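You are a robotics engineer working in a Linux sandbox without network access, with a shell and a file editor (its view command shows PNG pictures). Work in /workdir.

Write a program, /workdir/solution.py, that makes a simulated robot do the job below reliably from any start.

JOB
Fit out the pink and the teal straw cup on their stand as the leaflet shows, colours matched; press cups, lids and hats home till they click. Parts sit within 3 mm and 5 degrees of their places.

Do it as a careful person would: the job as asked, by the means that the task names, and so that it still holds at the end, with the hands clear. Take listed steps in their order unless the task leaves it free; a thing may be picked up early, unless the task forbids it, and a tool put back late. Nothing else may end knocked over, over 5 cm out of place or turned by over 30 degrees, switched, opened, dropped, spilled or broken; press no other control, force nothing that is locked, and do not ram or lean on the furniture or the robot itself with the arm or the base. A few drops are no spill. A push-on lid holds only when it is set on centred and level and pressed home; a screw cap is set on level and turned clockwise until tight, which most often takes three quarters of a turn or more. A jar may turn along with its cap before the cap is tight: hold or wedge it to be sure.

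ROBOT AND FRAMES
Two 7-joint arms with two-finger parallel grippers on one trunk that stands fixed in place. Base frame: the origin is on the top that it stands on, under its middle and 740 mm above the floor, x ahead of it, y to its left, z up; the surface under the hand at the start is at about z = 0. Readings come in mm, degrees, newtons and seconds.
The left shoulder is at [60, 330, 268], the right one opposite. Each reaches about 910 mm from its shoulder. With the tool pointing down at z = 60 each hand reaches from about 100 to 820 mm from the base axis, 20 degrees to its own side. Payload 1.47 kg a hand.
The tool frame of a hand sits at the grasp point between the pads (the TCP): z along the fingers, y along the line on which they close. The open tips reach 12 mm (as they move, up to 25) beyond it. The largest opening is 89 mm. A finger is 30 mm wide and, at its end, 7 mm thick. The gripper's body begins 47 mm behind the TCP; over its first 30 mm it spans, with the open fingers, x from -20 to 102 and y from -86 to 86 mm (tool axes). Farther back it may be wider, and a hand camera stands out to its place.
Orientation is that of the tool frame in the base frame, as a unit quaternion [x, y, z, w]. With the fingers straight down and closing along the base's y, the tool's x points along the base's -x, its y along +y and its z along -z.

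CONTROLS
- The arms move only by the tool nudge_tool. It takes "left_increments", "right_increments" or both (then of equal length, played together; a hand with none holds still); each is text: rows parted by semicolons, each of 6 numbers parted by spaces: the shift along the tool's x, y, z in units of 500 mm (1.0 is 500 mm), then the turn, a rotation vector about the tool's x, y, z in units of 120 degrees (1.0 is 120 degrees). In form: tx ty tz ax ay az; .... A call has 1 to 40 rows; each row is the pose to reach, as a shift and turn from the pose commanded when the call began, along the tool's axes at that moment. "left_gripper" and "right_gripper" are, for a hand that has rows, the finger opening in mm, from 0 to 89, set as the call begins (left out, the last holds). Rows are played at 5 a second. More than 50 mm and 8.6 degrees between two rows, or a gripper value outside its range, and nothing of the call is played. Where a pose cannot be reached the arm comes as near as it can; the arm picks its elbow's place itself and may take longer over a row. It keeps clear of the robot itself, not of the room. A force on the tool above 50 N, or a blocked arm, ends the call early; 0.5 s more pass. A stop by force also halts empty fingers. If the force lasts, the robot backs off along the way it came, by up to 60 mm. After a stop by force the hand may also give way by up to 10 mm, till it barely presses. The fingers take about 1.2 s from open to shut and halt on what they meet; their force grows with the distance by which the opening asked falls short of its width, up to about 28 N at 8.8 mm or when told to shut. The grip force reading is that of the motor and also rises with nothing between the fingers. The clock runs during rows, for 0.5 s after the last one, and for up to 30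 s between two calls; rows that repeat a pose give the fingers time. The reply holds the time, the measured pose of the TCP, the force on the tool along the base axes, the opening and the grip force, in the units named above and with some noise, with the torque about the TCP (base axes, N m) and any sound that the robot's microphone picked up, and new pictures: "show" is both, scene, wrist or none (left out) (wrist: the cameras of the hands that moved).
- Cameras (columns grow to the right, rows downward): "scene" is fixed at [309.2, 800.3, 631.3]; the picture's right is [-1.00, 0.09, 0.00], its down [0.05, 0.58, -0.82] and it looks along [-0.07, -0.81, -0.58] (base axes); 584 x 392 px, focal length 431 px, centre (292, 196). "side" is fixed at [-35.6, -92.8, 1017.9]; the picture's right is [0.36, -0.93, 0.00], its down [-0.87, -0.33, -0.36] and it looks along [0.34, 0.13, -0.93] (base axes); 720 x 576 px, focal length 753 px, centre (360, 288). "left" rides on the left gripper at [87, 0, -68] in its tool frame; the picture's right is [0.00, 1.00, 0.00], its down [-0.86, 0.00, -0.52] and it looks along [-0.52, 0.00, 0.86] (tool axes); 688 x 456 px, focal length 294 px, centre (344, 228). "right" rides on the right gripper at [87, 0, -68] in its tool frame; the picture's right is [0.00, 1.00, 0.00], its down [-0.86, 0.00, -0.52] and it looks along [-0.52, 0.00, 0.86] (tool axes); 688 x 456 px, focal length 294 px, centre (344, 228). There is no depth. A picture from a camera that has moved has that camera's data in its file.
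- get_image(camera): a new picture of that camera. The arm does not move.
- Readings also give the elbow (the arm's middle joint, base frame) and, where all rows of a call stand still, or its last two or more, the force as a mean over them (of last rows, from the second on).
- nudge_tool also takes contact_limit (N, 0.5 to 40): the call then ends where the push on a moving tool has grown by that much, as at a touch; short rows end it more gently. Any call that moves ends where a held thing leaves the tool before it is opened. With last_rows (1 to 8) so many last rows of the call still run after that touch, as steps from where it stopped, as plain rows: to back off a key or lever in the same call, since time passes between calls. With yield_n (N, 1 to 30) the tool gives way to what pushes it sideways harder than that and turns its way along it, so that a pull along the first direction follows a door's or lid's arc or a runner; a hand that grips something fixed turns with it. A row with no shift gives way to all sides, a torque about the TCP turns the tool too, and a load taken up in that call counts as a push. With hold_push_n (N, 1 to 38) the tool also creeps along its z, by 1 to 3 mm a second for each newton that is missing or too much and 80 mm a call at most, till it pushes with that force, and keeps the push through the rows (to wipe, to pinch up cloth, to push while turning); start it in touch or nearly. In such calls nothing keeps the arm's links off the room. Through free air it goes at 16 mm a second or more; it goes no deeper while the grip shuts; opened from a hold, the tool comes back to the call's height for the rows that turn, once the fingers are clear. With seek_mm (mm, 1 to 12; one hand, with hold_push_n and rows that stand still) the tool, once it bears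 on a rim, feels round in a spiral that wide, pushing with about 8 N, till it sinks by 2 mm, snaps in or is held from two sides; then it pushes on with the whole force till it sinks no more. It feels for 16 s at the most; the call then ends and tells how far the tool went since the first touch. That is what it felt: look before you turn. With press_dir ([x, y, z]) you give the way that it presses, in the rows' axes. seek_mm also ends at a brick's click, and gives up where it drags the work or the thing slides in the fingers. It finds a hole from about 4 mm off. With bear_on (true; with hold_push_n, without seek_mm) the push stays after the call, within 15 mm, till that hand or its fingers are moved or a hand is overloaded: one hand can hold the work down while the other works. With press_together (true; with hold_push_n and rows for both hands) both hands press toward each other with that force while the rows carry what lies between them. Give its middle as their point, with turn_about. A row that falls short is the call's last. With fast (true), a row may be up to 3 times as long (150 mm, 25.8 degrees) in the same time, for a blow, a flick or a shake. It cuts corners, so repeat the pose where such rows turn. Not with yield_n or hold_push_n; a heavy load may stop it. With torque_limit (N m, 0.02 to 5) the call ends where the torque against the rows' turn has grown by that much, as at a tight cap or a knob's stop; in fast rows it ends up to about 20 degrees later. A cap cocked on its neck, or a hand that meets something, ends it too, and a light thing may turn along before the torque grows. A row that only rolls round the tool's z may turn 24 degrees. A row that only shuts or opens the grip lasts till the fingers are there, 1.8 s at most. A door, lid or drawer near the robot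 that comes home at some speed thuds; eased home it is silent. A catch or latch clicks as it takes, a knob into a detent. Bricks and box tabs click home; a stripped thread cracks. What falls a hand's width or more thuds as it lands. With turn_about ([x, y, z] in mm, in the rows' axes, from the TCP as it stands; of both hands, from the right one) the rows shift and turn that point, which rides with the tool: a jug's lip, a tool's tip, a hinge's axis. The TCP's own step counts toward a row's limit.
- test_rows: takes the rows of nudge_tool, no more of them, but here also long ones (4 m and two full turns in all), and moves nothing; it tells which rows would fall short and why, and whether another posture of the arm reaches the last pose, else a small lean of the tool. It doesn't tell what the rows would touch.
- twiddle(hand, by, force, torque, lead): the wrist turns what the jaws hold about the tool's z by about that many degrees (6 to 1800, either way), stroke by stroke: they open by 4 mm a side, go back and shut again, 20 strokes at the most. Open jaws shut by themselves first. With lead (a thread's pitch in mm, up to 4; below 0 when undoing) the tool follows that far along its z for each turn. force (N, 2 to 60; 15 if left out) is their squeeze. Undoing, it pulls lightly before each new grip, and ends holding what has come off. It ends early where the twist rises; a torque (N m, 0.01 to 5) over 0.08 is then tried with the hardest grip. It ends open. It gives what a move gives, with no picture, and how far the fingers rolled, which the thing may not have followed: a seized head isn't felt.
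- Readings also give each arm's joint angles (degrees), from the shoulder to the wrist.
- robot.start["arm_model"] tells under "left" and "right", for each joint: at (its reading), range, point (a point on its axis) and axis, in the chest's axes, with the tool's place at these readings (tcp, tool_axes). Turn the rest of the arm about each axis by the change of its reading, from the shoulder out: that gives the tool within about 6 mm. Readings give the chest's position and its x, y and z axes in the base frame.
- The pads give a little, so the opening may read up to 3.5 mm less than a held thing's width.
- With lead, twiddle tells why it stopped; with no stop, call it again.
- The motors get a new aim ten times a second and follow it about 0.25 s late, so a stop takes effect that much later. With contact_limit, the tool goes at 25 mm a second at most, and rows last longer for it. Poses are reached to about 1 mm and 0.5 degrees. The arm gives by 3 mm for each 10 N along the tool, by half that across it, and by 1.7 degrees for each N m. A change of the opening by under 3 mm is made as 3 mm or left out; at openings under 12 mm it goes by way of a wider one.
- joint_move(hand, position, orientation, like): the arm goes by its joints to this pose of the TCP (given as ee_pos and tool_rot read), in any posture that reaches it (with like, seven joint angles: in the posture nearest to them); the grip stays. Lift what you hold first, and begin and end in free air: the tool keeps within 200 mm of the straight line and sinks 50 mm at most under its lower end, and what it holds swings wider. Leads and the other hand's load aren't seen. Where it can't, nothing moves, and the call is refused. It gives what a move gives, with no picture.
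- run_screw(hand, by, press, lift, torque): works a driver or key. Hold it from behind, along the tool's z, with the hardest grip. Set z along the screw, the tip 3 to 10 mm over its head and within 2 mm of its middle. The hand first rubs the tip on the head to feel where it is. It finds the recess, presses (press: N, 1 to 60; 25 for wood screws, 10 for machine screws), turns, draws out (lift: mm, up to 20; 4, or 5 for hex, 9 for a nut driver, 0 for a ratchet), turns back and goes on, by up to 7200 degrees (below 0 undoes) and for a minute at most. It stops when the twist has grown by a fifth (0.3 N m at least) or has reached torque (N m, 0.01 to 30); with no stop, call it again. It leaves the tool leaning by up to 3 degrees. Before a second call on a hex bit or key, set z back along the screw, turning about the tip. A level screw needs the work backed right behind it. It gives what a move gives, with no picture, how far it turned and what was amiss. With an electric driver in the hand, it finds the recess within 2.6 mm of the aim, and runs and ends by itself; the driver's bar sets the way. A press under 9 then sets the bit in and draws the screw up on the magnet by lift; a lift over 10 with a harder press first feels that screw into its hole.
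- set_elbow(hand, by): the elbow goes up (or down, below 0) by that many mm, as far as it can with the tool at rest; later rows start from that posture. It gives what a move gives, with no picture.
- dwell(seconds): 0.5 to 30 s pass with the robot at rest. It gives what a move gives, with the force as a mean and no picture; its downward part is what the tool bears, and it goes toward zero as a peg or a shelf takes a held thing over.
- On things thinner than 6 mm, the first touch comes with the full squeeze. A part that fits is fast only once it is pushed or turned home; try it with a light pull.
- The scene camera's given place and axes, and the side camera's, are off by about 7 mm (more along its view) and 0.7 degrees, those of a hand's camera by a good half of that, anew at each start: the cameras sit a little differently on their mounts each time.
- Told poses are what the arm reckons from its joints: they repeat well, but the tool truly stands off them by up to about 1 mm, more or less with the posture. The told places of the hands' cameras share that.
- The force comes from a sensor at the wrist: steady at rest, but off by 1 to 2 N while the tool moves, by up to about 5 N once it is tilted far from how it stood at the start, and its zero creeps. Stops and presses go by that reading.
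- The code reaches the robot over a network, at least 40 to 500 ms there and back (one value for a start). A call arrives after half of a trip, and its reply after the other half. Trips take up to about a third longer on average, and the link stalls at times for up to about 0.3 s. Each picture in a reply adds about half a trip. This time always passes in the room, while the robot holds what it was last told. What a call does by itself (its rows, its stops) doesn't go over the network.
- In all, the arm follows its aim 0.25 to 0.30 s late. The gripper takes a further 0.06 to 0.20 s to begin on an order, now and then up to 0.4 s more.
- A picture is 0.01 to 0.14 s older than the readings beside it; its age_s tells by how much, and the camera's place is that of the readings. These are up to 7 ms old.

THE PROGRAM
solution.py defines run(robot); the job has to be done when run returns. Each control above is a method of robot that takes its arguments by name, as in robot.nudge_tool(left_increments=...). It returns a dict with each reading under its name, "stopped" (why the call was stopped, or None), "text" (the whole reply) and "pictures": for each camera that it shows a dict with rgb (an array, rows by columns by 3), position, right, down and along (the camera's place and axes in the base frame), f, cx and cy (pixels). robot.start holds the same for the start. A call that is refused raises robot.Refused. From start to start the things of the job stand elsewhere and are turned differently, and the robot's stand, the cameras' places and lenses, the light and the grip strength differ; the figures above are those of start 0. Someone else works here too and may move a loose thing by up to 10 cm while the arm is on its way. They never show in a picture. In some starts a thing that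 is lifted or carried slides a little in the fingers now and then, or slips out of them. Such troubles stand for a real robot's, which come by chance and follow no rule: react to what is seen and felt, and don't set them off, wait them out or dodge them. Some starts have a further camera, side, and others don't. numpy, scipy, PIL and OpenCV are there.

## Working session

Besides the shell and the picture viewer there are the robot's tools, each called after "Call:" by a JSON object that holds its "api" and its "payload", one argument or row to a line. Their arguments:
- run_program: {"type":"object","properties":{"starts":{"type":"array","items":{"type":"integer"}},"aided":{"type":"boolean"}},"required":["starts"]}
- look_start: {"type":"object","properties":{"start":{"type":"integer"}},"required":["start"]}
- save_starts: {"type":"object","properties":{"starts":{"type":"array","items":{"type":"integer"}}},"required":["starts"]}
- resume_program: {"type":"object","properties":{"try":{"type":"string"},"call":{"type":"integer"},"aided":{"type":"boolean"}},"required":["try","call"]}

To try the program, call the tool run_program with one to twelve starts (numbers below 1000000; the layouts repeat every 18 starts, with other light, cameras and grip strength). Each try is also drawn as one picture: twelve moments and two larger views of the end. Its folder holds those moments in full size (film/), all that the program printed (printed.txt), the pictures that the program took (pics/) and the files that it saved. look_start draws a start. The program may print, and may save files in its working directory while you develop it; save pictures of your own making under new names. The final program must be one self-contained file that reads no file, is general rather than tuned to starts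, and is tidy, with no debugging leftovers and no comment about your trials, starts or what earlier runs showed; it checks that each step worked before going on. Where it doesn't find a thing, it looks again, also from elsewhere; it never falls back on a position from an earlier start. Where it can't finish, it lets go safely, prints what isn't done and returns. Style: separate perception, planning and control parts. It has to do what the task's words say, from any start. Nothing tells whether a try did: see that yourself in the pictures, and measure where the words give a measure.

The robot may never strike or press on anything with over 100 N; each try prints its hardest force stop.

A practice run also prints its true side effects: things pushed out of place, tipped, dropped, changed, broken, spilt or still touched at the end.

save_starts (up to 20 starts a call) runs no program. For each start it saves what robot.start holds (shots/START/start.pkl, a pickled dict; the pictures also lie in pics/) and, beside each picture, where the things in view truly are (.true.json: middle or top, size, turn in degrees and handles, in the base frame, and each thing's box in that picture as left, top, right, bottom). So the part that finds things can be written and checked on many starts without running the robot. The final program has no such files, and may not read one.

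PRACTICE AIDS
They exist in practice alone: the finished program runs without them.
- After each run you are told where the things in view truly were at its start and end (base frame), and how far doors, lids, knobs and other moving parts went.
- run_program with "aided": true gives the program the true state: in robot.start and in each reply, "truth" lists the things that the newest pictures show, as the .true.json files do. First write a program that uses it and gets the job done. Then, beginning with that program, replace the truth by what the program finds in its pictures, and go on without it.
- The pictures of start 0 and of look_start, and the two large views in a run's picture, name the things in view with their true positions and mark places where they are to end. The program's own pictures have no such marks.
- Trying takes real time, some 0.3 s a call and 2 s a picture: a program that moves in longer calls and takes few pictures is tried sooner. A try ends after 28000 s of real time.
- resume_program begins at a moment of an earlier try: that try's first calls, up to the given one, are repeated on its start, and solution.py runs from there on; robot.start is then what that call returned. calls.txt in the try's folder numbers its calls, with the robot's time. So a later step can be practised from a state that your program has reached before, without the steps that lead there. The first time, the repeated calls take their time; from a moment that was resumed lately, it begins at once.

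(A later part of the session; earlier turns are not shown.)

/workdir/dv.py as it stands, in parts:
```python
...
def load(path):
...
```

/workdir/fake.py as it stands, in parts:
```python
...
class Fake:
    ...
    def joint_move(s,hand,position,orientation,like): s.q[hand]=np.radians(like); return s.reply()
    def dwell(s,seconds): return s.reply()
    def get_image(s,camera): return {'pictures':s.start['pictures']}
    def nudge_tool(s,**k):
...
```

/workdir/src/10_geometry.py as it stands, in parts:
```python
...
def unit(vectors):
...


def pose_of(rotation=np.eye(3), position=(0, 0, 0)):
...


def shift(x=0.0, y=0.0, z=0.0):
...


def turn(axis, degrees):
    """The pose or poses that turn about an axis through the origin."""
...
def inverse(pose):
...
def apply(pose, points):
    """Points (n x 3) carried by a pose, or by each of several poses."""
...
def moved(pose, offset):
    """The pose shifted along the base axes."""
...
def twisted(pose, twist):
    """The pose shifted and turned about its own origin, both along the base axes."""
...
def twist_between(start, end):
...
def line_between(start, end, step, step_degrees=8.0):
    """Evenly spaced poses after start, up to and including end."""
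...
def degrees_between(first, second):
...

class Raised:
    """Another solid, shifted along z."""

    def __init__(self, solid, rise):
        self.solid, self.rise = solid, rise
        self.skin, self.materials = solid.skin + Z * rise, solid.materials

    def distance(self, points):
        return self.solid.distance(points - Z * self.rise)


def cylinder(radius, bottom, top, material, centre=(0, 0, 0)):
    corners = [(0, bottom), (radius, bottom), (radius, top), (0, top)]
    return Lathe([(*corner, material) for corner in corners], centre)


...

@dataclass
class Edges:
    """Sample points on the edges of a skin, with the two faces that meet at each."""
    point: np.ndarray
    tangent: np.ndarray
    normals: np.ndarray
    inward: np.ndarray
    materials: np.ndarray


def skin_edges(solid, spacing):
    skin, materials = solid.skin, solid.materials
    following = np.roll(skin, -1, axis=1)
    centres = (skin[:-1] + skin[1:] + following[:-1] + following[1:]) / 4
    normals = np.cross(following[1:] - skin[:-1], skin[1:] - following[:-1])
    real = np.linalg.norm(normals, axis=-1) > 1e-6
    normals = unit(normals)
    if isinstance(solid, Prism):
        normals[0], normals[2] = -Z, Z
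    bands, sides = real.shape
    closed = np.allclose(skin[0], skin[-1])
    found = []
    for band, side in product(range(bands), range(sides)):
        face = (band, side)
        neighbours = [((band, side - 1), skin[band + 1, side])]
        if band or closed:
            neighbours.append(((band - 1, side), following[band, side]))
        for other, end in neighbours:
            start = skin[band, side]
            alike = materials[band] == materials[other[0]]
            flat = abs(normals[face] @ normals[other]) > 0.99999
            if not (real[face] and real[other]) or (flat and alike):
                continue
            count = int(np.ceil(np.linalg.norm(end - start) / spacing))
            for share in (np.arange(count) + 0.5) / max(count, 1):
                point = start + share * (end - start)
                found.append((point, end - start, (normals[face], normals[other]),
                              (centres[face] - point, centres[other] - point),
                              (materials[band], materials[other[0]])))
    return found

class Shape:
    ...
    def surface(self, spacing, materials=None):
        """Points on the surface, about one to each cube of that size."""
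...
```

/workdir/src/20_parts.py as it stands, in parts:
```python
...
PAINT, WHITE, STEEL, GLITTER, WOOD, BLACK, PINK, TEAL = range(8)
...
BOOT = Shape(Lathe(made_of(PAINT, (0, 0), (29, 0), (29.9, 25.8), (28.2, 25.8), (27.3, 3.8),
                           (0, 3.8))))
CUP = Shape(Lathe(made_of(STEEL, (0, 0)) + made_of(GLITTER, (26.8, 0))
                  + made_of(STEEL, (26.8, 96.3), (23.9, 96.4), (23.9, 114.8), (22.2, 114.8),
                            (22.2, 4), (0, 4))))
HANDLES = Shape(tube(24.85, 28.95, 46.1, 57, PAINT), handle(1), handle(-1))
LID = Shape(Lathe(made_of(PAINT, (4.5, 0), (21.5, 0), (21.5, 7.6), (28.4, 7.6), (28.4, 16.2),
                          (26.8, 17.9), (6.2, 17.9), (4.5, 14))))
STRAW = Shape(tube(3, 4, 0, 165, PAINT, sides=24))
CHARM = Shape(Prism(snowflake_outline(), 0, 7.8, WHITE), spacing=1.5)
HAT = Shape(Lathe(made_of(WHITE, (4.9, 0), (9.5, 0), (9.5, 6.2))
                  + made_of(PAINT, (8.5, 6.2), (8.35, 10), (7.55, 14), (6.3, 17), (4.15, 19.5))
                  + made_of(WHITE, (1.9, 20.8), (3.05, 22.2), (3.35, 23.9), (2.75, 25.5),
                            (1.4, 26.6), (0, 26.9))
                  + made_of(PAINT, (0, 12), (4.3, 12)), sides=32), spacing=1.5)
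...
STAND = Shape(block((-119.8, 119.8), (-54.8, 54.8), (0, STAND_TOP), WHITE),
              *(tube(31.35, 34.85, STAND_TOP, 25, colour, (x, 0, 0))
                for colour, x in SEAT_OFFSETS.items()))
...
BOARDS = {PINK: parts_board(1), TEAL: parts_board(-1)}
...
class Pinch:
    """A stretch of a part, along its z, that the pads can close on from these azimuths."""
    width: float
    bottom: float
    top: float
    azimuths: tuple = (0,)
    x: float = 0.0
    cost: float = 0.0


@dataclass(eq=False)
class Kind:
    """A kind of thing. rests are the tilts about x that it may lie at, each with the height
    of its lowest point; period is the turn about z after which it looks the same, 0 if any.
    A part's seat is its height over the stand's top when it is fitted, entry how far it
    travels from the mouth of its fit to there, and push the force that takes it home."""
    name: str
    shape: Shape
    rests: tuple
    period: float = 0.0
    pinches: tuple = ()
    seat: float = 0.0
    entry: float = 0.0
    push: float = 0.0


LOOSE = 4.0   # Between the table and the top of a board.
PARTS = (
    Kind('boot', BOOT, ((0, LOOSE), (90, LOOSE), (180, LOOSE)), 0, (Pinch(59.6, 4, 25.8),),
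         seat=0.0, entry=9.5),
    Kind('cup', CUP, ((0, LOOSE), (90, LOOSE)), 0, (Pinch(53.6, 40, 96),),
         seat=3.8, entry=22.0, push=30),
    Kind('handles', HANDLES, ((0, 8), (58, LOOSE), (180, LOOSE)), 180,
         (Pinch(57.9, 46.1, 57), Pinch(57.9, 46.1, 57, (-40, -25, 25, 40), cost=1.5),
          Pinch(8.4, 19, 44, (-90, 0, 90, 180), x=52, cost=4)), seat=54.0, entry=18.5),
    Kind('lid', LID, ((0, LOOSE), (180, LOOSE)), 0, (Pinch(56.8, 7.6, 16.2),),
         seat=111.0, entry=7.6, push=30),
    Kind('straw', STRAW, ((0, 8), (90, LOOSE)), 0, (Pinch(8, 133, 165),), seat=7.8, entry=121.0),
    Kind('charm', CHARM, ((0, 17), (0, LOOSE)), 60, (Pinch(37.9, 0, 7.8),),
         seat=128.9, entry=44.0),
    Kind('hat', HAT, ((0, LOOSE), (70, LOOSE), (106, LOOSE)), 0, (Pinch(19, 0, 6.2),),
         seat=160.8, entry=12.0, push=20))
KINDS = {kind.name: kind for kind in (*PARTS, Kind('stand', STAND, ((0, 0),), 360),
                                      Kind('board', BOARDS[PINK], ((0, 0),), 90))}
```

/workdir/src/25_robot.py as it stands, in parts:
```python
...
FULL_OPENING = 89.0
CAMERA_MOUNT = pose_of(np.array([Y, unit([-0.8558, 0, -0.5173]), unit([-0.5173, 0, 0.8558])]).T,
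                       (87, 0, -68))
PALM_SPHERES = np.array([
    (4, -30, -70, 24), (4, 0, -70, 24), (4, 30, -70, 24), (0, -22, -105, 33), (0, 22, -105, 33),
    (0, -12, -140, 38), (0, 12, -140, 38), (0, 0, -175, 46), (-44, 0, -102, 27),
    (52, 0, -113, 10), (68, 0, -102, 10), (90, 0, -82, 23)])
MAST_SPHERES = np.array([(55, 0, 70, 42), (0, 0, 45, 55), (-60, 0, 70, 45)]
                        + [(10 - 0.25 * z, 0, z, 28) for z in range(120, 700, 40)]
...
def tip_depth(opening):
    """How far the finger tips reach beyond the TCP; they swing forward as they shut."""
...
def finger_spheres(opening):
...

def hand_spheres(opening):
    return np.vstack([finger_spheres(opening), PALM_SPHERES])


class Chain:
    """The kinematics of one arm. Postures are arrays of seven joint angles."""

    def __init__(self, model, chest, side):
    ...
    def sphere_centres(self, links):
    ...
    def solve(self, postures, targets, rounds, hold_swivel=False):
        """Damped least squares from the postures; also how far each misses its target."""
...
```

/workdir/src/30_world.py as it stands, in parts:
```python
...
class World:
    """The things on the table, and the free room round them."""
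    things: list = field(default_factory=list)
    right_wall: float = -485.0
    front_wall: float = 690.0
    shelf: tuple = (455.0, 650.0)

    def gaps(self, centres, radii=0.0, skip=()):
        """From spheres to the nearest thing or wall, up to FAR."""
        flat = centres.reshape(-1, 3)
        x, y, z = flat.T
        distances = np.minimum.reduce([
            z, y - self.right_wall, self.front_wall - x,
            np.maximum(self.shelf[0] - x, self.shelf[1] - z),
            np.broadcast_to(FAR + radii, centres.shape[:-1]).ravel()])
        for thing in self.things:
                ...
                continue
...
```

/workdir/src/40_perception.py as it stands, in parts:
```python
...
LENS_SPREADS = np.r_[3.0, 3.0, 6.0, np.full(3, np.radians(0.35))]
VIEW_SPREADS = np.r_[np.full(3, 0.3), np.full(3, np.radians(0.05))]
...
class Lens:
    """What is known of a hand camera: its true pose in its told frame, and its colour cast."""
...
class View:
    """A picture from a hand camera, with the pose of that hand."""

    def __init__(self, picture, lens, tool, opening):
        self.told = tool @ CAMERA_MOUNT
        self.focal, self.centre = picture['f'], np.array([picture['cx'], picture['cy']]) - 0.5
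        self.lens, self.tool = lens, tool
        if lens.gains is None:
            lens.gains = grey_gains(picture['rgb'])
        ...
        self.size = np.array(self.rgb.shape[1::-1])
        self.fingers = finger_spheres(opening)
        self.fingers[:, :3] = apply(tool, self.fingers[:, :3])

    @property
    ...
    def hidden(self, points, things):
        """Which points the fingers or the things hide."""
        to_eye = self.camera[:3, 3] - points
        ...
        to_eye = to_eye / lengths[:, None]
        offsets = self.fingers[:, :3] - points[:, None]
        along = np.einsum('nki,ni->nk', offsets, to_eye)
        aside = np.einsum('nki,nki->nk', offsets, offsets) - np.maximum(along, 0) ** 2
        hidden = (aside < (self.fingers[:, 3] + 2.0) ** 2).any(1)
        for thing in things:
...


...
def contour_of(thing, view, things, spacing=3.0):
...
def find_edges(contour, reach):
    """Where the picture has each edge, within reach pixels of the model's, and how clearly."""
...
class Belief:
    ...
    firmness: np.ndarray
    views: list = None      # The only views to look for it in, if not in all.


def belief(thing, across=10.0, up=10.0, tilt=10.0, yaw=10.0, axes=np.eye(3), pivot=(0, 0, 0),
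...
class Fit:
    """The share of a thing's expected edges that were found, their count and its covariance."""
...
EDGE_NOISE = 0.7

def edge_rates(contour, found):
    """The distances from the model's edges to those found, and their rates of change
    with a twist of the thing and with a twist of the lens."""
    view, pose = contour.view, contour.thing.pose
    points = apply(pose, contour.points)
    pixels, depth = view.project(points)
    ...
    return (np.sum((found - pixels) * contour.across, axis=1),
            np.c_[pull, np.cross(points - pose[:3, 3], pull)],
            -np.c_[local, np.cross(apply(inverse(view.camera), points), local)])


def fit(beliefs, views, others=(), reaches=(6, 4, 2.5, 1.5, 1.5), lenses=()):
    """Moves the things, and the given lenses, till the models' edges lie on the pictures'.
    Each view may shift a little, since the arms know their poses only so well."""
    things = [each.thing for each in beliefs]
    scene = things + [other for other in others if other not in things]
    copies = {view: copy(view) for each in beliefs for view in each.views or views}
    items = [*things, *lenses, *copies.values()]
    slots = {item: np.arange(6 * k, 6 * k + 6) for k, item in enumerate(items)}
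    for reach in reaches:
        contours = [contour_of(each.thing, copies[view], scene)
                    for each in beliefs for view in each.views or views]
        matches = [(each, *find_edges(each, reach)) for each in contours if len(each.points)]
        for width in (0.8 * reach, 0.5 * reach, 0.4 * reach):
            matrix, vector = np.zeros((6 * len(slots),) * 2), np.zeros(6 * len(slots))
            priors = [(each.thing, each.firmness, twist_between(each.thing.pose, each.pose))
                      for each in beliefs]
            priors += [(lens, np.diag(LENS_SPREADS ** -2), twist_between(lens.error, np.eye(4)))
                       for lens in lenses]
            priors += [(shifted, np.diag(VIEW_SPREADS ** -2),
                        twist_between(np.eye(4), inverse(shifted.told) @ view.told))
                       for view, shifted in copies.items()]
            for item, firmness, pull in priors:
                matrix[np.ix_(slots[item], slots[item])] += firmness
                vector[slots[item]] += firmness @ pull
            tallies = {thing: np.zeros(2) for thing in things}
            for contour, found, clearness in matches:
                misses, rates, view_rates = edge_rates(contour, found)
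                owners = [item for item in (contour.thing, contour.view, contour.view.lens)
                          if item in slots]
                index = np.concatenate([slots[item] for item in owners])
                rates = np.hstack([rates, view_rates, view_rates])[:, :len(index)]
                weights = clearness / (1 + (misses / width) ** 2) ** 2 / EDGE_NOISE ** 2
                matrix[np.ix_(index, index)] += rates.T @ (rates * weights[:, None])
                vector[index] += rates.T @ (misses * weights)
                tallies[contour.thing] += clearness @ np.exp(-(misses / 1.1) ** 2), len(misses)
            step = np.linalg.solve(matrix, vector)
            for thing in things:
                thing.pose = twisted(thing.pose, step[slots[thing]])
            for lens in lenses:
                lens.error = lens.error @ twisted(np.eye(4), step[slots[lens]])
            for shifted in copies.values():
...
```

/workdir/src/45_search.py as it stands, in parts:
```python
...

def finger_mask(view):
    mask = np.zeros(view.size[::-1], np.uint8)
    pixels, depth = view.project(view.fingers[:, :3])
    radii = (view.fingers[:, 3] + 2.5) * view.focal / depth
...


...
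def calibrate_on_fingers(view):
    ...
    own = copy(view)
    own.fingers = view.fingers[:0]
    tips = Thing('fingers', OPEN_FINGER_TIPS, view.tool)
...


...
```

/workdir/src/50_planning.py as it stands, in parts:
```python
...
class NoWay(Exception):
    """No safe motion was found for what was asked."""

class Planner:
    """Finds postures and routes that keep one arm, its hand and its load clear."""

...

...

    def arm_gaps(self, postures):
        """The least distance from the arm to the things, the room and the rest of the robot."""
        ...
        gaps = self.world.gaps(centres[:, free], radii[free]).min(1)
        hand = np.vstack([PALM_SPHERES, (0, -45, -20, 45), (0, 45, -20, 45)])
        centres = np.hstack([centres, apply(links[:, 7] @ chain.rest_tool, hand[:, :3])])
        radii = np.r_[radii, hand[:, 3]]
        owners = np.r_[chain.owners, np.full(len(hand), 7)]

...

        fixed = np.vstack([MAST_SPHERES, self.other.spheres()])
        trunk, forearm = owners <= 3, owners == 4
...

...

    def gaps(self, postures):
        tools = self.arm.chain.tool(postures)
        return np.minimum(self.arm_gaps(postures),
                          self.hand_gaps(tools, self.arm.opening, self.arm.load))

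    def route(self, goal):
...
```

```bash
cd /workdir && cp -r src src_v1 && python3 - <<'E'
import re
def sub(f,a,b,n=1):
    s=open(f).read(); assert a in s,(f,a); open(f,'w').write(s.replace(a,b) if n==0 else s.replace(a,b,n))
# drop Raised
s=open('src/10_geometry.py').read(); i=s.index('class Raised:'); j=s.index('def cylinder('); open('src/10_geometry.py','w').write(s[:i]+s[j:])
f='src/40_perception.py'
sub(f,'''    """A picture from a hand camera, with the pose of that hand."""

    def __init__(self, picture, lens, tool, opening):''','''    """A picture from a hand camera, with the pose of that hand. screens are the spheres of
    the robot that may be in the way."""

    def __init__(self, picture, lens, tool, screens):''')
sub(f,"self.lens, self.tool = lens, tool\n","self.lens, self.tool, self.screens = lens, tool, screens\n")
sub(f,'''        self.fingers = finger_spheres(opening)
        self.fingers[:, :3] = apply(tool, self.fingers[:, :3])
''','')
sub(f,'Which points the fingers or the things hide','Which points the robot or the things hide')
sub(f,"offsets = self.fingers[:, :3] - points[:, None]","offsets = self.screens[:, :3] - points[:, None]")
sub(f,"aside = np.einsum('nki,nki->nk', offsets, offsets) - np.maximum(along, 0) ** 2\n        hidden = (aside < (self.fingers[:, 3] + 2.0) ** 2).any(1)",
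 "nearest = np.clip(along, 0, lengths[:, None])\n        aside = np.einsum('nki,nki->nk', offsets, offsets) - nearest * (2 * along - nearest)\n        hidden = (aside < (self.screens[:, 3] + 2.0) ** 2).any(1)")
sub(f,"    views: list = None      # The only views to look for it in, if not in all.\n","    views: list = None      # The only views to look for it in, if not in all.\n    riders: tuple = ()      # Things that are fixed to it.\n")
sub(f,'''def edge_rates(contour, found):
    """The distances from the model's edges to those found, and their rates of change
    with a twist of the thing and with a twist of the lens."""
    view, pose = contour.view, contour.thing.pose
    points = apply(pose, contour.points)''','''def edge_rates(contour, found, origin):
    """The distances from the model's edges to those found, and their rates of change
    with a twist of the thing about the origin and with a twist of the lens."""
    view, points = contour.view, apply(contour.thing.pose, contour.points)''')
sub(f,"np.cross(points - pose[:3, 3], pull)","np.cross(points - origin, pull)")
s=open(f).read(); i=s.index('def fit(beliefs')
s=s[:i]+'''def fit(beliefs, views, others=(), reaches=(6, 4, 2.5, 1.5, 1.5), lenses=()):
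    """Moves the things, and the given lenses, till the models' edges lie on the pictures'.
    Each view may shift a little, since the arms know their poses only so well."""
    things = [each.thing for each in beliefs]
    carriers = {thing: each.thing for each in beliefs for thing in (each.thing, *each.riders)}
    mounts = {thing: inverse(carrier.pose) @ thing.pose for thing, carrier in carriers.items()}
    scene = list(dict.fromkeys([*carriers, *others]))
    copies = {view: copy(view) for each in beliefs for view in each.views or views}
    items = [*things, *lenses, *copies.values()]
    slots = {item: np.arange(6 * k, 6 * k + 6) for k, item in enumerate(items)}
    for reach in reaches:
        contours = [contour_of(thing, copies[view], scene) for each in beliefs
                    for thing in (each.thing, *each.riders) for view in each.views or views]
        matches = [(each, *find_edges(each, reach)) for each in contours if len(each.points)]
        for width in (0.8 * reach, 0.5 * reach, 0.4 * reach):
            priors = [(each.thing, each.firmness, twist_between(each.thing.pose, each.pose))
                      for each in beliefs]
            priors += [(lens, np.diag(LENS_SPREADS ** -2), twist_between(lens.error, np.eye(4)))
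                       for lens in lenses]
            priors += [(shifted, np.diag(VIEW_SPREADS ** -2),
                        twist_between(np.eye(4), inverse(shifted.told) @ view.told))
                       for view, shifted in copies.items()]
            matrix, vector, tallies = normal_equations(priors, matches, width, slots, carriers)
            step = np.linalg.solve(matrix, vector)
            poses = {thing: twisted(thing.pose, step[slots[thing]]) for thing in things}
            for thing, carrier in carriers.items():
                thing.pose = poses[carrier] @ mounts[thing]
            for lens in lenses:
                lens.error = lens.error @ twisted(np.eye(4), step[slots[lens]])
            for shifted in copies.values():
                shifted.told = shifted.told @ twisted(np.eye(4), step[slots[shifted]])
    covariance = np.linalg.inv(matrix)
    return [Fit(tallies[thing][0] / max(tallies[thing][1], 1), int(tallies[thing][1]),
                covariance[np.ix_(slots[thing], slots[thing])]) for thing in things]


def normal_equations(priors, matches, width, slots, carriers):
    """One robust least-squares step, and for each thing its edges found and expected."""
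    matrix, vector = np.zeros((6 * len(slots),) * 2), np.zeros(6 * len(slots))
    for item, firmness, pull in priors:
        matrix[np.ix_(slots[item], slots[item])] += firmness
        vector[slots[item]] += firmness @ pull
    tallies = {thing: np.zeros(2) for thing in carriers.values()}
    for contour, found, clearness in matches:
        thing = carriers[contour.thing]
        misses, rates, view_rates = edge_rates(contour, found, thing.pose[:3, 3])
        index = np.concatenate([slots[item] for item in (thing, contour.view, contour.view.lens)
                                if item in slots])
        rates = np.hstack([rates, view_rates, view_rates])[:, :len(index)]
        weights = clearness / (1 + (misses / width) ** 2) ** 2 / EDGE_NOISE ** 2
        matrix[np.ix_(index, index)] += rates.T @ (rates * weights[:, None])
        vector[index] += rates.T @ (misses * weights)
        tallies[thing] += clearness @ np.exp(-(misses / 1.1) ** 2), len(misses)
    return matrix, vector, tallies
'''
open(f,'w').write(s)
f='src/45_search.py'
sub(f,'finger_mask','robot_mask',0); sub(f,'view.fingers','view.screens',0); sub(f,'own.fingers','own.screens',0)
f='src/25_robot.py'
sub(f,'''def hand_spheres(opening):
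    return np.vstack([finger_spheres(opening), PALM_SPHERES])
''','''def hand_spheres(opening):
    return np.vstack([finger_spheres(opening), PALM_SPHERES])


def carried(pose, spheres):
    return np.c_[apply(pose, spheres[:, :3]), spheres[:, 3]]
''')
sub(f,"MAST_SPHERES =","COARSE_HAND = np.vstack([PALM_SPHERES, (0, -45, -20, 45), (0, 45, -20, 45)])\nMAST_SPHERES =")
f='src/20_parts.py'
sub(f,"@dataclass\nclass Pinch","@dataclass(frozen=True)\nclass Pinch")
sub(f,"azimuths: tuple = (0,)","azimuths: tuple = tuple(range(0, 360, 15))")
s=open(f).read(); i=s.index('@dataclass(eq=False)\nclass Kind')
s=s[:i]+'''@dataclass(eq=False)
class Kind:
    """A kind of thing. rests are the tilts about x that it may lie at, each with the height
    of its lowest point; period is the turn about z after which it looks the same, 0 if any.
    A part goes onto its mate. Its seat is its height over the stand's top when it is fitted,
    entry how far it travels from the mouth of its fit to there, and push the force that takes
    it home if it is one that clicks."""
    name: str
    shape: Shape
    rests: tuple
    period: float = 0.0
    pinches: tuple = ()
    mate: str = None
    seat: float = 0.0
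    entry: float = 0.0
    push: float = 0.0


LOOSE = 4.0   # Between the table and the top of a board.
PARTS = (
    Kind('boot', BOOT, ((0, LOOSE), (90, LOOSE), (180, LOOSE)), 0, (Pinch(59.6, 4, 25.8),),
         'stand', seat=0.0, entry=9.5),
    Kind('cup', CUP, ((0, LOOSE), (90, LOOSE)), 0, (Pinch(53.6, 40, 96),),
         'boot', seat=3.8, entry=22.0, push=30),
    Kind('handles', HANDLES, ((0, 8), (58, LOOSE), (180, LOOSE)), 180,
         (Pinch(57.9, 46.1, 57, (0, 180)),
          Pinch(57.9, 46.1, 57, (-40, -25, 25, 40, 140, 155, 205, 220), cost=1.5),
          *(Pinch(8.4, 19, 44, (-90, 0, 90, 180), x, cost=6) for x in (-52, 52))),
         'cup', seat=54.0, entry=18.5),
    Kind('lid', LID, ((0, LOOSE), (180, LOOSE)), 0, (Pinch(56.8, 7.6, 16.2),),
         'cup', seat=111.0, entry=7.6, push=30),
    Kind('straw', STRAW, ((0, 8), (90, LOOSE)), 0, (Pinch(8, 130, 165),),
         'lid', seat=7.8, entry=121.0),
    Kind('charm', CHARM, ((0, 17), (0, LOOSE)), 60, (Pinch(37.9, 0, 7.8, tuple(range(0, 360, 60))),),
         'straw', seat=128.9, entry=44.0),
    Kind('hat', HAT, ((0, LOOSE), (70, LOOSE), (106, LOOSE)), 0, (Pinch(19, 0, 6.2),),
         'straw', seat=160.8, entry=12.0, push=20))
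KINDS = {kind.name: kind for kind in (*PARTS, Kind('stand', STAND, ((0, 0),), 360),
                                      Kind('board', BOARDS[PINK], ((0, 0),), 90))}
'''
open(f,'w').write(s)
f='src/30_world.py'
sub(f,'''    """The things on the table, and the free room round them."""
    things: list = field(default_factory=list)
''','''    """The things on the table, and the free room round them. Hands travel above
    safe_height, which clears whatever may stand there unseen."""
    things: list = field(default_factory=list)
    safe_height: float = 190.0
''')
f='src/50_planning.py'
s=open(f).read()
i=s.index('class Planner:'); j=s.index('    def arm_gaps')
s=s[:i]+'''@dataclass
class Way:
    """A posture up in free air, and the tool poses that lead down from it in straight lines."""
    posture: np.ndarray
    tools: list


def laden_spheres(opening, load=None):
    """Spheres round a hand and what it holds, in the tool frame."""
    spheres = hand_spheres(opening)
    spheres[-len(PALM_SPHERES):, 3] += 4
    if load is None:
        return spheres
    points = apply(load.grip, load.shape.surface(6.0))
    return np.vstack([spheres, np.c_[points, np.zeros(len(points))]])


def lowest(tools, spheres):
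    return (apply(tools, spheres[:, :3])[..., 2] - spheres[:, 3]).min(-1)


def camera_tool(eye, target, roll):
    """The tool pose that puts the hand's camera at the eye, looking at the target."""
    along = unit(np.subtract(target, eye))
    right = np.cross(along, Z) if along[2] > -0.9 else -Y + along * along[1]
    right = unit(right)
    camera = pose_of(np.array([right, np.cross(along, right), along]).T, eye)
    return camera @ turn(Z, roll) @ inverse(CAMERA_MOUNT)


class Planner:
    """Finds postures and routes that keep one arm, its hand and its load clear."""

    def __init__(self, world, arm, other):
        self.world, self.arm, self.other = world, arm, other
        self.random = np.random.default_rng(0)

    def hand_gaps(self, tools, spheres, skip=()):
        """The least distance from spheres in the tool frame to the things, for each tool pose."""
        return self.world.gaps(apply(tools, spheres[:, :3]), spheres[:, 3], skip).min(-1)

'''+s[j:]
s=s.replace('''        hand = np.vstack([PALM_SPHERES, (0, -45, -20, 45), (0, 45, -20, 45)])
        centres = np.hstack([centres, apply(links[:, 7] @ chain.rest_tool, hand[:, :3])])
        radii = np.r_[radii, hand[:, 3]]
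        owners = np.r_[chain.owners, np.full(len(hand), 7)]''','''        centres = np.hstack([centres, apply(links[:, 7] @ chain.rest_tool, COARSE_HAND[:, :3])])
        radii = np.r_[radii, COARSE_HAND[:, 3]]
        owners = np.r_[chain.owners, np.full(len(COARSE_HAND), 7)]''')
s=s.replace("self.other.spheres()","self.other.room()")
s=s.replace('''    def gaps(self, postures):
        tools = self.arm.chain.tool(postures)
        return np.minimum(self.arm_gaps(postures),
                          self.hand_gaps(tools, self.arm.opening, self.arm.load))
''','''    def above(self, tool, spheres):
        """The pose over this one at which the hand may travel, and those on the way up."""
        rise = max(0.0, self.world.safe_height + 25 - lowest(tool, spheres))
        return moved(tool, Z * rise)

    def way_down(self, posture, tools, spheres):
        """The way from the travelling height to the first of these tool poses, or None.
        The posture is that at the last of them."""
        posture = self.glide(posture, *tools[-2::-1])
        if posture is None:
            return None
        rise = self.above(tools[0], spheres)[2, 3] - tools[0][2, 3]
        steps = moved(tools[0], np.outer(np.linspace(0, rise, 9), Z))
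        gaps = self.hand_gaps(steps, spheres)
        if gaps.min() < min(gaps[0] - 1, 8):
            return None
        posture = self.glide(posture, steps[-1])
        return None if posture is None else Way(posture, [tools[0]] if rise else [])

    def viewpoint(self, tools, costs):
        """The way to the best of these tool poses for taking a picture."""
        spheres = laden_spheres(self.arm.opening, self.arm.load)
        costs = np.where(self.hand_gaps(tools, spheres) > 20, costs, np.inf)
        order = np.argsort(costs)[:np.isfinite(costs).sum()]
        for first in range(0, min(len(order), 240), 60):
            batch = order[first:first + 60]
            postures, efforts = self.postures(tools[batch])
            totals = efforts + costs[batch]
            for best in np.argsort(totals)[:min(6, np.isfinite(totals).sum())]:
                way = self.way_down(postures[best], [tools[batch[best]]], spheres)
                if way is not None:
                    return way
        raise NoWay('no viewpoint')

    def overhead(self, eye, target):
        rolls = np.arange(-60, 61, 15)
        nearby = [(0, 0, 0), (-25, 0, 0), (25, 0, 0), (0, -30, 0), (0, 30, 0), (0, 0, 40)]
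        tools = np.vstack([camera_tool(np.add(eye, off), target, 180 + rolls) for off in nearby])
        return self.viewpoint(tools, np.add.outer(np.linalg.norm(nearby, axis=1) / 15,
                                                  np.abs(rolls) / 50).ravel())

    def sidelong(self, target, eyes_taken, skip):
        """A way to look at a point from the side, unlike the views already taken."""
        azimuths, rises, distances = np.array(list(product(
            np.radians(np.arange(0, 360, 15)), np.radians([22, 34, 48]), (200, 245, 300)))).T
        ways = np.c_[np.cos(rises) * np.cos(azimuths), np.cos(rises) * np.sin(azimuths),
                     np.sin(rises)]
        sights = target + ways[:, None] * np.arange(45, 200, 12)[:, None]
        robot = self.other.spheres()
        gaps = np.minimum(self.world.gaps(sights, skip=skip).min(1),
                          (np.linalg.norm(sights[:, :, None] - robot[:, :3], axis=-1)
                           - robot[:, 3]).min((1, 2)))
        costs = 6 * np.exp(-np.maximum(gaps, -10) / 10) + (distances - 200) / 50 + rises
        for eye in eyes_taken:
            costs += 4 * (ways @ unit(eye - target)) ** 4
        toward_base = unit((self.arm.chain.points[0] - target) * [1, 1, 0])
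        costs += 1.5 * (1 - ways @ toward_base)
        rolls = np.array([0, 180, 135, 225, 90, 270])
        tools = np.vstack([camera_tool(target + way * distance, target, rolls)
                           for way, distance in zip(ways, distances)])
        return self.viewpoint(tools, np.add.outer(costs, [0, 0, 0.3, 0.3, 0.5, 0.5]).ravel())

    def gaps(self, postures):
        tools = self.arm.chain.tool(postures)
        spheres = laden_spheres(self.arm.opening, self.arm.load)
        return np.min([self.arm_gaps(postures), self.hand_gaps(tools, spheres),
                       lowest(tools, spheres) - self.world.safe_height], axis=0)
''').replace("The pose over this one at which the hand may travel, and those on the way up.","The pose over this one at which the hand may travel.")
open(f,'w').write(s)
E
cat > src/55_grasps.py <<'E'


PITCHES = (0, 15, -15, 30, -30, 45, -45, 60, -60, 75, -75, 90, -90, 105, -105)
PAD_HALF_WIDTH, PAD_LENGTH = 14.5, 36.0
STAND_OFF = 45.0      # From where the hand last looks at a part to where it shuts on it.
HOVER = 18.0          # From the mouth of a fit to where a part is lined up with it.
RELEASE = 9.0         # How far the fingers open to let go.


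@dataclass
class Grasp:
    """How to take a part and where to bring it. hold is the tool's pose in the part's frame,
    and goal the part's pose when it is let go."""
    cost: float
    pinch: Pinch
    hold: np.ndarray
    opening: float
    goal: np.ndarray
    pick_posture: np.ndarray
    place_posture: np.ndarray
    way: Way = None


@lru_cache(maxsize=None)
def pad_layouts(kind, pinch, pitch):
    """Tool poses, pitched from the part's axis, that lay the pads on a pinch; their costs."""
    tip, span = tip_depth(pinch.width), pinch.top - pinch.bottom
    centres = np.linspace(pinch.bottom, pinch.top, 2 * int(np.ceil(span / 13)) + 1)[1::2]
    offsets = (0, -4, 4, -8, 8, -11, 11) if pitch and not kind.name == 'charm' else (0,)
    tools = np.array([shift(z=centre) @ turn(Y, 180 + pitch) @ shift(-aside, 0, depth - tip)
                      for centre in centres for aside in offsets
                      for depth in (2, 3, 4, 5.5, 7.5, 10, 14, 19)])
    line = np.linspace(Z * pinch.bottom, Z * pinch.top, 41)
    x, _, z = np.moveaxis(apply(inverse(tools), line), -1, 0)
    within = np.minimum(PAD_HALF_WIDTH - np.abs(x), np.minimum(tip - z, z - tip + PAD_LENGTH))
    length = (within > 0).mean(1) * span
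    costs = 4 * np.maximum(1 - length / min(span, 24), 0) + 4 * np.exp(-within.max(1) / 2.5)
    if kind.name == 'cup' and pitch:
        middle = (line[:, 2] * (within > 0)).sum(1) / np.maximum((within > 0).sum(1), 1)
        costs += np.abs(middle - kind.shape.middle[2]) / 20
    usable = length > 0.4 * min(span, 24)
    return tools[usable], costs[usable] + pinch.cost


def tightness(gaps, least):
    """The cost of coming so near to something."""
    return np.where(gaps > least, 2.5 * np.exp(-np.maximum(gaps - least, 0) / 1.5), np.inf)


class GraspPlanner:
    """Finds how one arm can take a part and bring it to one of its goals without letting go."""

    def __init__(self, planner, part, goals, entry):
        self.planner, self.part, self.goals, self.entry = planner, part, goals, entry
        self.kind = KINDS[part.name]

    def best(self, shunned=()):
        """The best grasp whose ways are free, unlike the shunned holds."""
        grasps, bound = [], np.inf
        groups = sorted(product(self.kind.pinches, PITCHES),
                        key=lambda group: group[0].cost + abs(group[1]) / 60)
        for pinch, pitch in groups:
            if pinch.cost + abs(pitch) / 60 + 3 > bound:
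                break
            for grasp in sorted(self.offers(pinch, pitch, shunned), key=lambda each: each.cost)[:5]:
                if grasp.cost < bound and self.find_ways(grasp):
                    grasps.append(grasp)
                    bound = grasp.cost
        if not grasps:
            raise NoWay(f'no way to take the {self.part.name} and bring it there')
        return grasps[-1]

    def offers(self, pinch, pitch, shunned):
        """For each azimuth of a pinch at this pitch, the best grasp."""
        layouts, layout_costs = pad_layouts(self.kind, pinch, pitch)
        frames = shift(pinch.x) @ turn(Z, pinch.azimuths)
        frames = frames[(self.part.pose @ frames @ layouts[0])[:, 2, 2] < 0.1]
        offers, shared = [], None
        for frame in frames:
            holds = frame @ layouts
            pick_costs, openings = self.pick_costs(pinch, holds)
            costs = layout_costs + pick_costs
            for hold in shunned:
                costs += 5 * (np.linalg.norm(holds[0, :3, :3] - hold[:3, :3]) < 0.6)
            if not np.isfinite(costs).any():
                continue
            if self.kind.period or shared is None:
                shared = (frame, *self.place_costs(pinch, holds))
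            place_frame, place_costs, place_postures = shared
            totals = costs[:, None] + place_costs
            layout, goal = np.unravel_index(totals.argmin(), totals.shape)
            if np.isfinite(totals[layout, goal]):
                offers.append(Grasp(totals[layout, goal] + abs(pitch) / 60, pinch, holds[layout],
                                    openings[layout], self.goals[goal] @ place_frame @ inverse(frame),
                                    None, place_postures[goal]))
        if offers:
            tools = self.part.pose @ np.array([offer.hold for offer in offers])
            for offer, tool, posture, effort in zip(offers, tools, *self.planner.postures(tools)):
                offer.pick_posture = posture
                offer.cost += effort + self.awkwardness(tool)
        return [offer for offer in offers if np.isfinite(offer.cost)]

    @staticmethod
    def awkwardness(tool):
        """A leaning tool is worse than an upright one, above all with one finger the lower."""
        return (degrees_between(tool[:3, 2], -Z) / 70) ** 2 + 6 * tool[2, 1] ** 2

    def own_gaps(self, holds, spheres):
        """The least distance from spheres on the tool to the part itself."""
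        centres = apply(holds, spheres[:, :3])
        distances = self.part.shape.distance(centres.reshape(-1, 3)).reshape(centres.shape[:-1])
        return (distances - spheres[:, 3]).min(-1)

    def pick_costs(self, pinch, holds):
        """For each hold the cost of reaching it where the part lies, and the opening to use."""
        tools, skip = self.part.pose @ holds, (self.part,)
        palm = np.vstack([PALM_SPHERES, (0, 0, -52, 5)])
        costs = np.where(self.own_gaps(holds, palm) > 8, 0.0, np.inf)
        shut = self.planner.hand_gaps(tools, laden_spheres(pinch.width), skip)
        costs += tightness(shut, 0.6)
        usable = np.flatnonzero(np.isfinite(costs))
        options = np.full((3, len(holds)), np.inf)
        openings = np.minimum(pinch.width + np.array([18, 12, 7]), FULL_OPENING)
        for option, opening, narrowness in zip(options, openings, (0, 0.4, 1.5)):
            if len(usable):
                spheres = np.vstack([carried(shift(z=-back), laden_spheres(opening))
                                     for back in (0, STAND_OFF)])
                gaps = np.minimum(self.planner.hand_gaps(tools[usable], spheres, skip),
                                  self.own_gaps(holds[usable], spheres))
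                option[usable] = narrowness + tightness(gaps, 1.5)
        return costs + options.min(0), openings[options.argmin(0)]

    def place_costs(self, pinch, holds):
        """The cost of letting go with each hold at each goal, and a posture for each goal."""
        tools = self.goals[:, None] @ holds
        spheres = np.vstack([laden_spheres(pinch.width + wider) for wider in (0, RELEASE)])
        gaps = self.planner.hand_gaps(tools, spheres, (self.part,))
        gaps = np.minimum(gaps, self.own_gaps(holds, laden_spheres(pinch.width + RELEASE)))
        costs = tightness(gaps, 1.0)
        postures = np.zeros((len(self.goals), 7))
        usable = np.flatnonzero(np.isfinite(costs).any(1))
        if len(usable):
            samples = tools[usable, costs[usable].argmin(1)]
            postures[usable], efforts = self.planner.postures(samples)
            costs[usable] += (efforts + [self.awkwardness(tool) for tool in samples])[:, None]
        return costs.T, postures

    def find_ways(self, grasp):
        """Whether the arm can come to the part, lift it, and come down with it at the goal."""
        planner = self.planner
        tool = self.part.pose @ grasp.hold
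        grasp.way = planner.way_down(grasp.pick_posture, [tool @ shift(z=-STAND_OFF), tool],
                                     laden_spheres(grasp.opening))
        if grasp.way is None:
            return False
        laden = laden_spheres(grasp.pinch.width, replace(self.part, grip=inverse(grasp.hold)))
        lift = line_between(tool, planner.above(tool, laden), 12.0)
        gaps = planner.hand_gaps(np.array([tool, *lift]), laden, (self.part,))
        if gaps.min() < min(gaps[0], 0) - 2 or planner.glide(grasp.pick_posture, lift[-1]) is None:
            return False
        last = grasp.goal @ grasp.hold
        return planner.way_down(grasp.place_posture, [moved(last, Z * (self.entry + HOVER)), last],
                                laden) is not None
E
cat > src/60_control.py <<'E'


# =====================================================================================
# Control
# =====================================================================================

class Mishap(Exception):
    """Something did not go as planned; the step is to be looked at and tried again."""


class Arm:
    """One arm with its hand and its camera. aim is the commanded pose, pose the measured."""

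    def __init__(self, robot, side):
        self.robot, self.side = robot, side
        self.chain = Chain(robot.start['arm_model'][side], robot.start['chest position'], side)
        self.lens = Lens()
        self.load = None
        self.stroke = (0.0,)    # The shifts along z for which room is to be kept.
        self.read(robot.start)
        self.aim, self.opening = self.pose, self.width

    def read(self, reply):
        def value(name):
            return np.array(reply[f'{self.side}_{name}'], float)

        self.pose = pose_of(Rotation.from_quat(value('tool_rot')).as_matrix(), value('ee_pos'))
        self.posture = np.radians(value('joint angles'))
        self.force, self.width = value('contact_force'), float(value('gripper_width'))
        self.reply = reply
        if 'commanded pose is now the measured one' in reply['text']:
            self.aim = self.pose
        if self.load is not None:
            self.load.pose = self.pose @ self.load.grip
        return reply

    def link_spheres(self):
        centres = self.chain.sphere_centres(self.chain.links(self.posture))[0]
        return np.c_[centres, self.chain.spheres[:, 3]]

    def spheres(self):
        return np.vstack([self.link_spheres(), carried(self.pose, hand_spheres(self.width))])

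    def room(self):
        """Spheres that the other arm has to keep clear of."""
        hand = COARSE_HAND
        if self.load is not None:
            hand = np.vstack([hand, (*apply(self.load.grip, [self.load.shape.middle])[0], 40)])
        links = self.link_spheres()
        moving = np.vstack([links[self.chain.owners >= 5], carried(self.pose, hand)])
        return np.vstack([links] + [carried(shift(z=rise), moving) for rise in self.stroke])

    def play(self, poses, opening=None, **options):
        """One nudge through the given tool poses."""
        steps = inverse(self.aim) @ np.array(poses)
        rows = np.c_[steps[:, :3, 3] / 500,
                     Rotation.from_matrix(steps[:, :3, :3]).as_rotvec(degrees=True) / 120]
        options[f'{self.side}_increments'] = ';'.join(
            ' '.join(f'{number:.6f}' for number in row) for row in rows)
        if opening is not None:
            options[f'{self.side}_gripper'] = self.opening = float(opening)
        reply = self.robot.nudge_tool(**options)
        self.aim = poses[-1]
        return self.read(reply)

    def glide(self, goal, step=30.0, opening=None):
        """A straight move through free air."""
        poses = line_between(self.aim, goal, step)
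        for first in range(0, len(poses), 40):
            if self.play(poses[first:first + 40], opening)['stopped']:
                raise Mishap(f'the {self.side} arm was stopped: {self.reply["stopped"]}')

    def feel(self, goal, limit, step=5.0):
        """A slow straight move that ends at a touch; whether it did."""
        poses = line_between(self.aim, goal, step)
        for first in range(0, len(poses), 40):
            if self.play(poses[first:first + 40], contact_limit=limit)['stopped']:
                return True
        return False

    def swing(self, posture, halvings=2):
        """A joint move to a posture, made in two halves if it is refused as a whole."""
        tool = self.chain.tool(posture)[0]
        try:
            reply = self.robot.joint_move(
                hand=self.side, position=tool[:3, 3].tolist(),
                orientation=Rotation.from_matrix(tool[:3, :3]).as_quat().tolist(),
                like=np.degrees(posture).tolist())
        except self.robot.Refused as refusal:
            if not halvings:
                raise Mishap(f'the {self.side} arm refused a move: {refusal}') from refusal
            self.swing((self.posture + posture) / 2, halvings - 1)
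            self.swing(posture, halvings - 1)
            return
        self.aim = tool
        if self.read(reply)['stopped']:
            raise Mishap(f'the {self.side} arm was stopped: {reply["stopped"]}')

    def set_fingers(self, opening):
        self.play([self.aim] * 2, opening)

    def wait(self, seconds=0.5):
        return self.read(self.robot.dwell(seconds=seconds))

    def view(self, picture, other):
        screens = np.vstack([carried(self.pose, finger_spheres(self.width)), other.spheres()])
        return View(picture, self.lens, self.pose, screens)

    def look(self, other):
        """Lets the arms come to rest and takes a picture with this hand's camera."""
        other.read(self.wait())
        return self.view(self.robot.get_image(camera=self.side)['pictures'][self.side], other)
E
```

```text
(no output)
```

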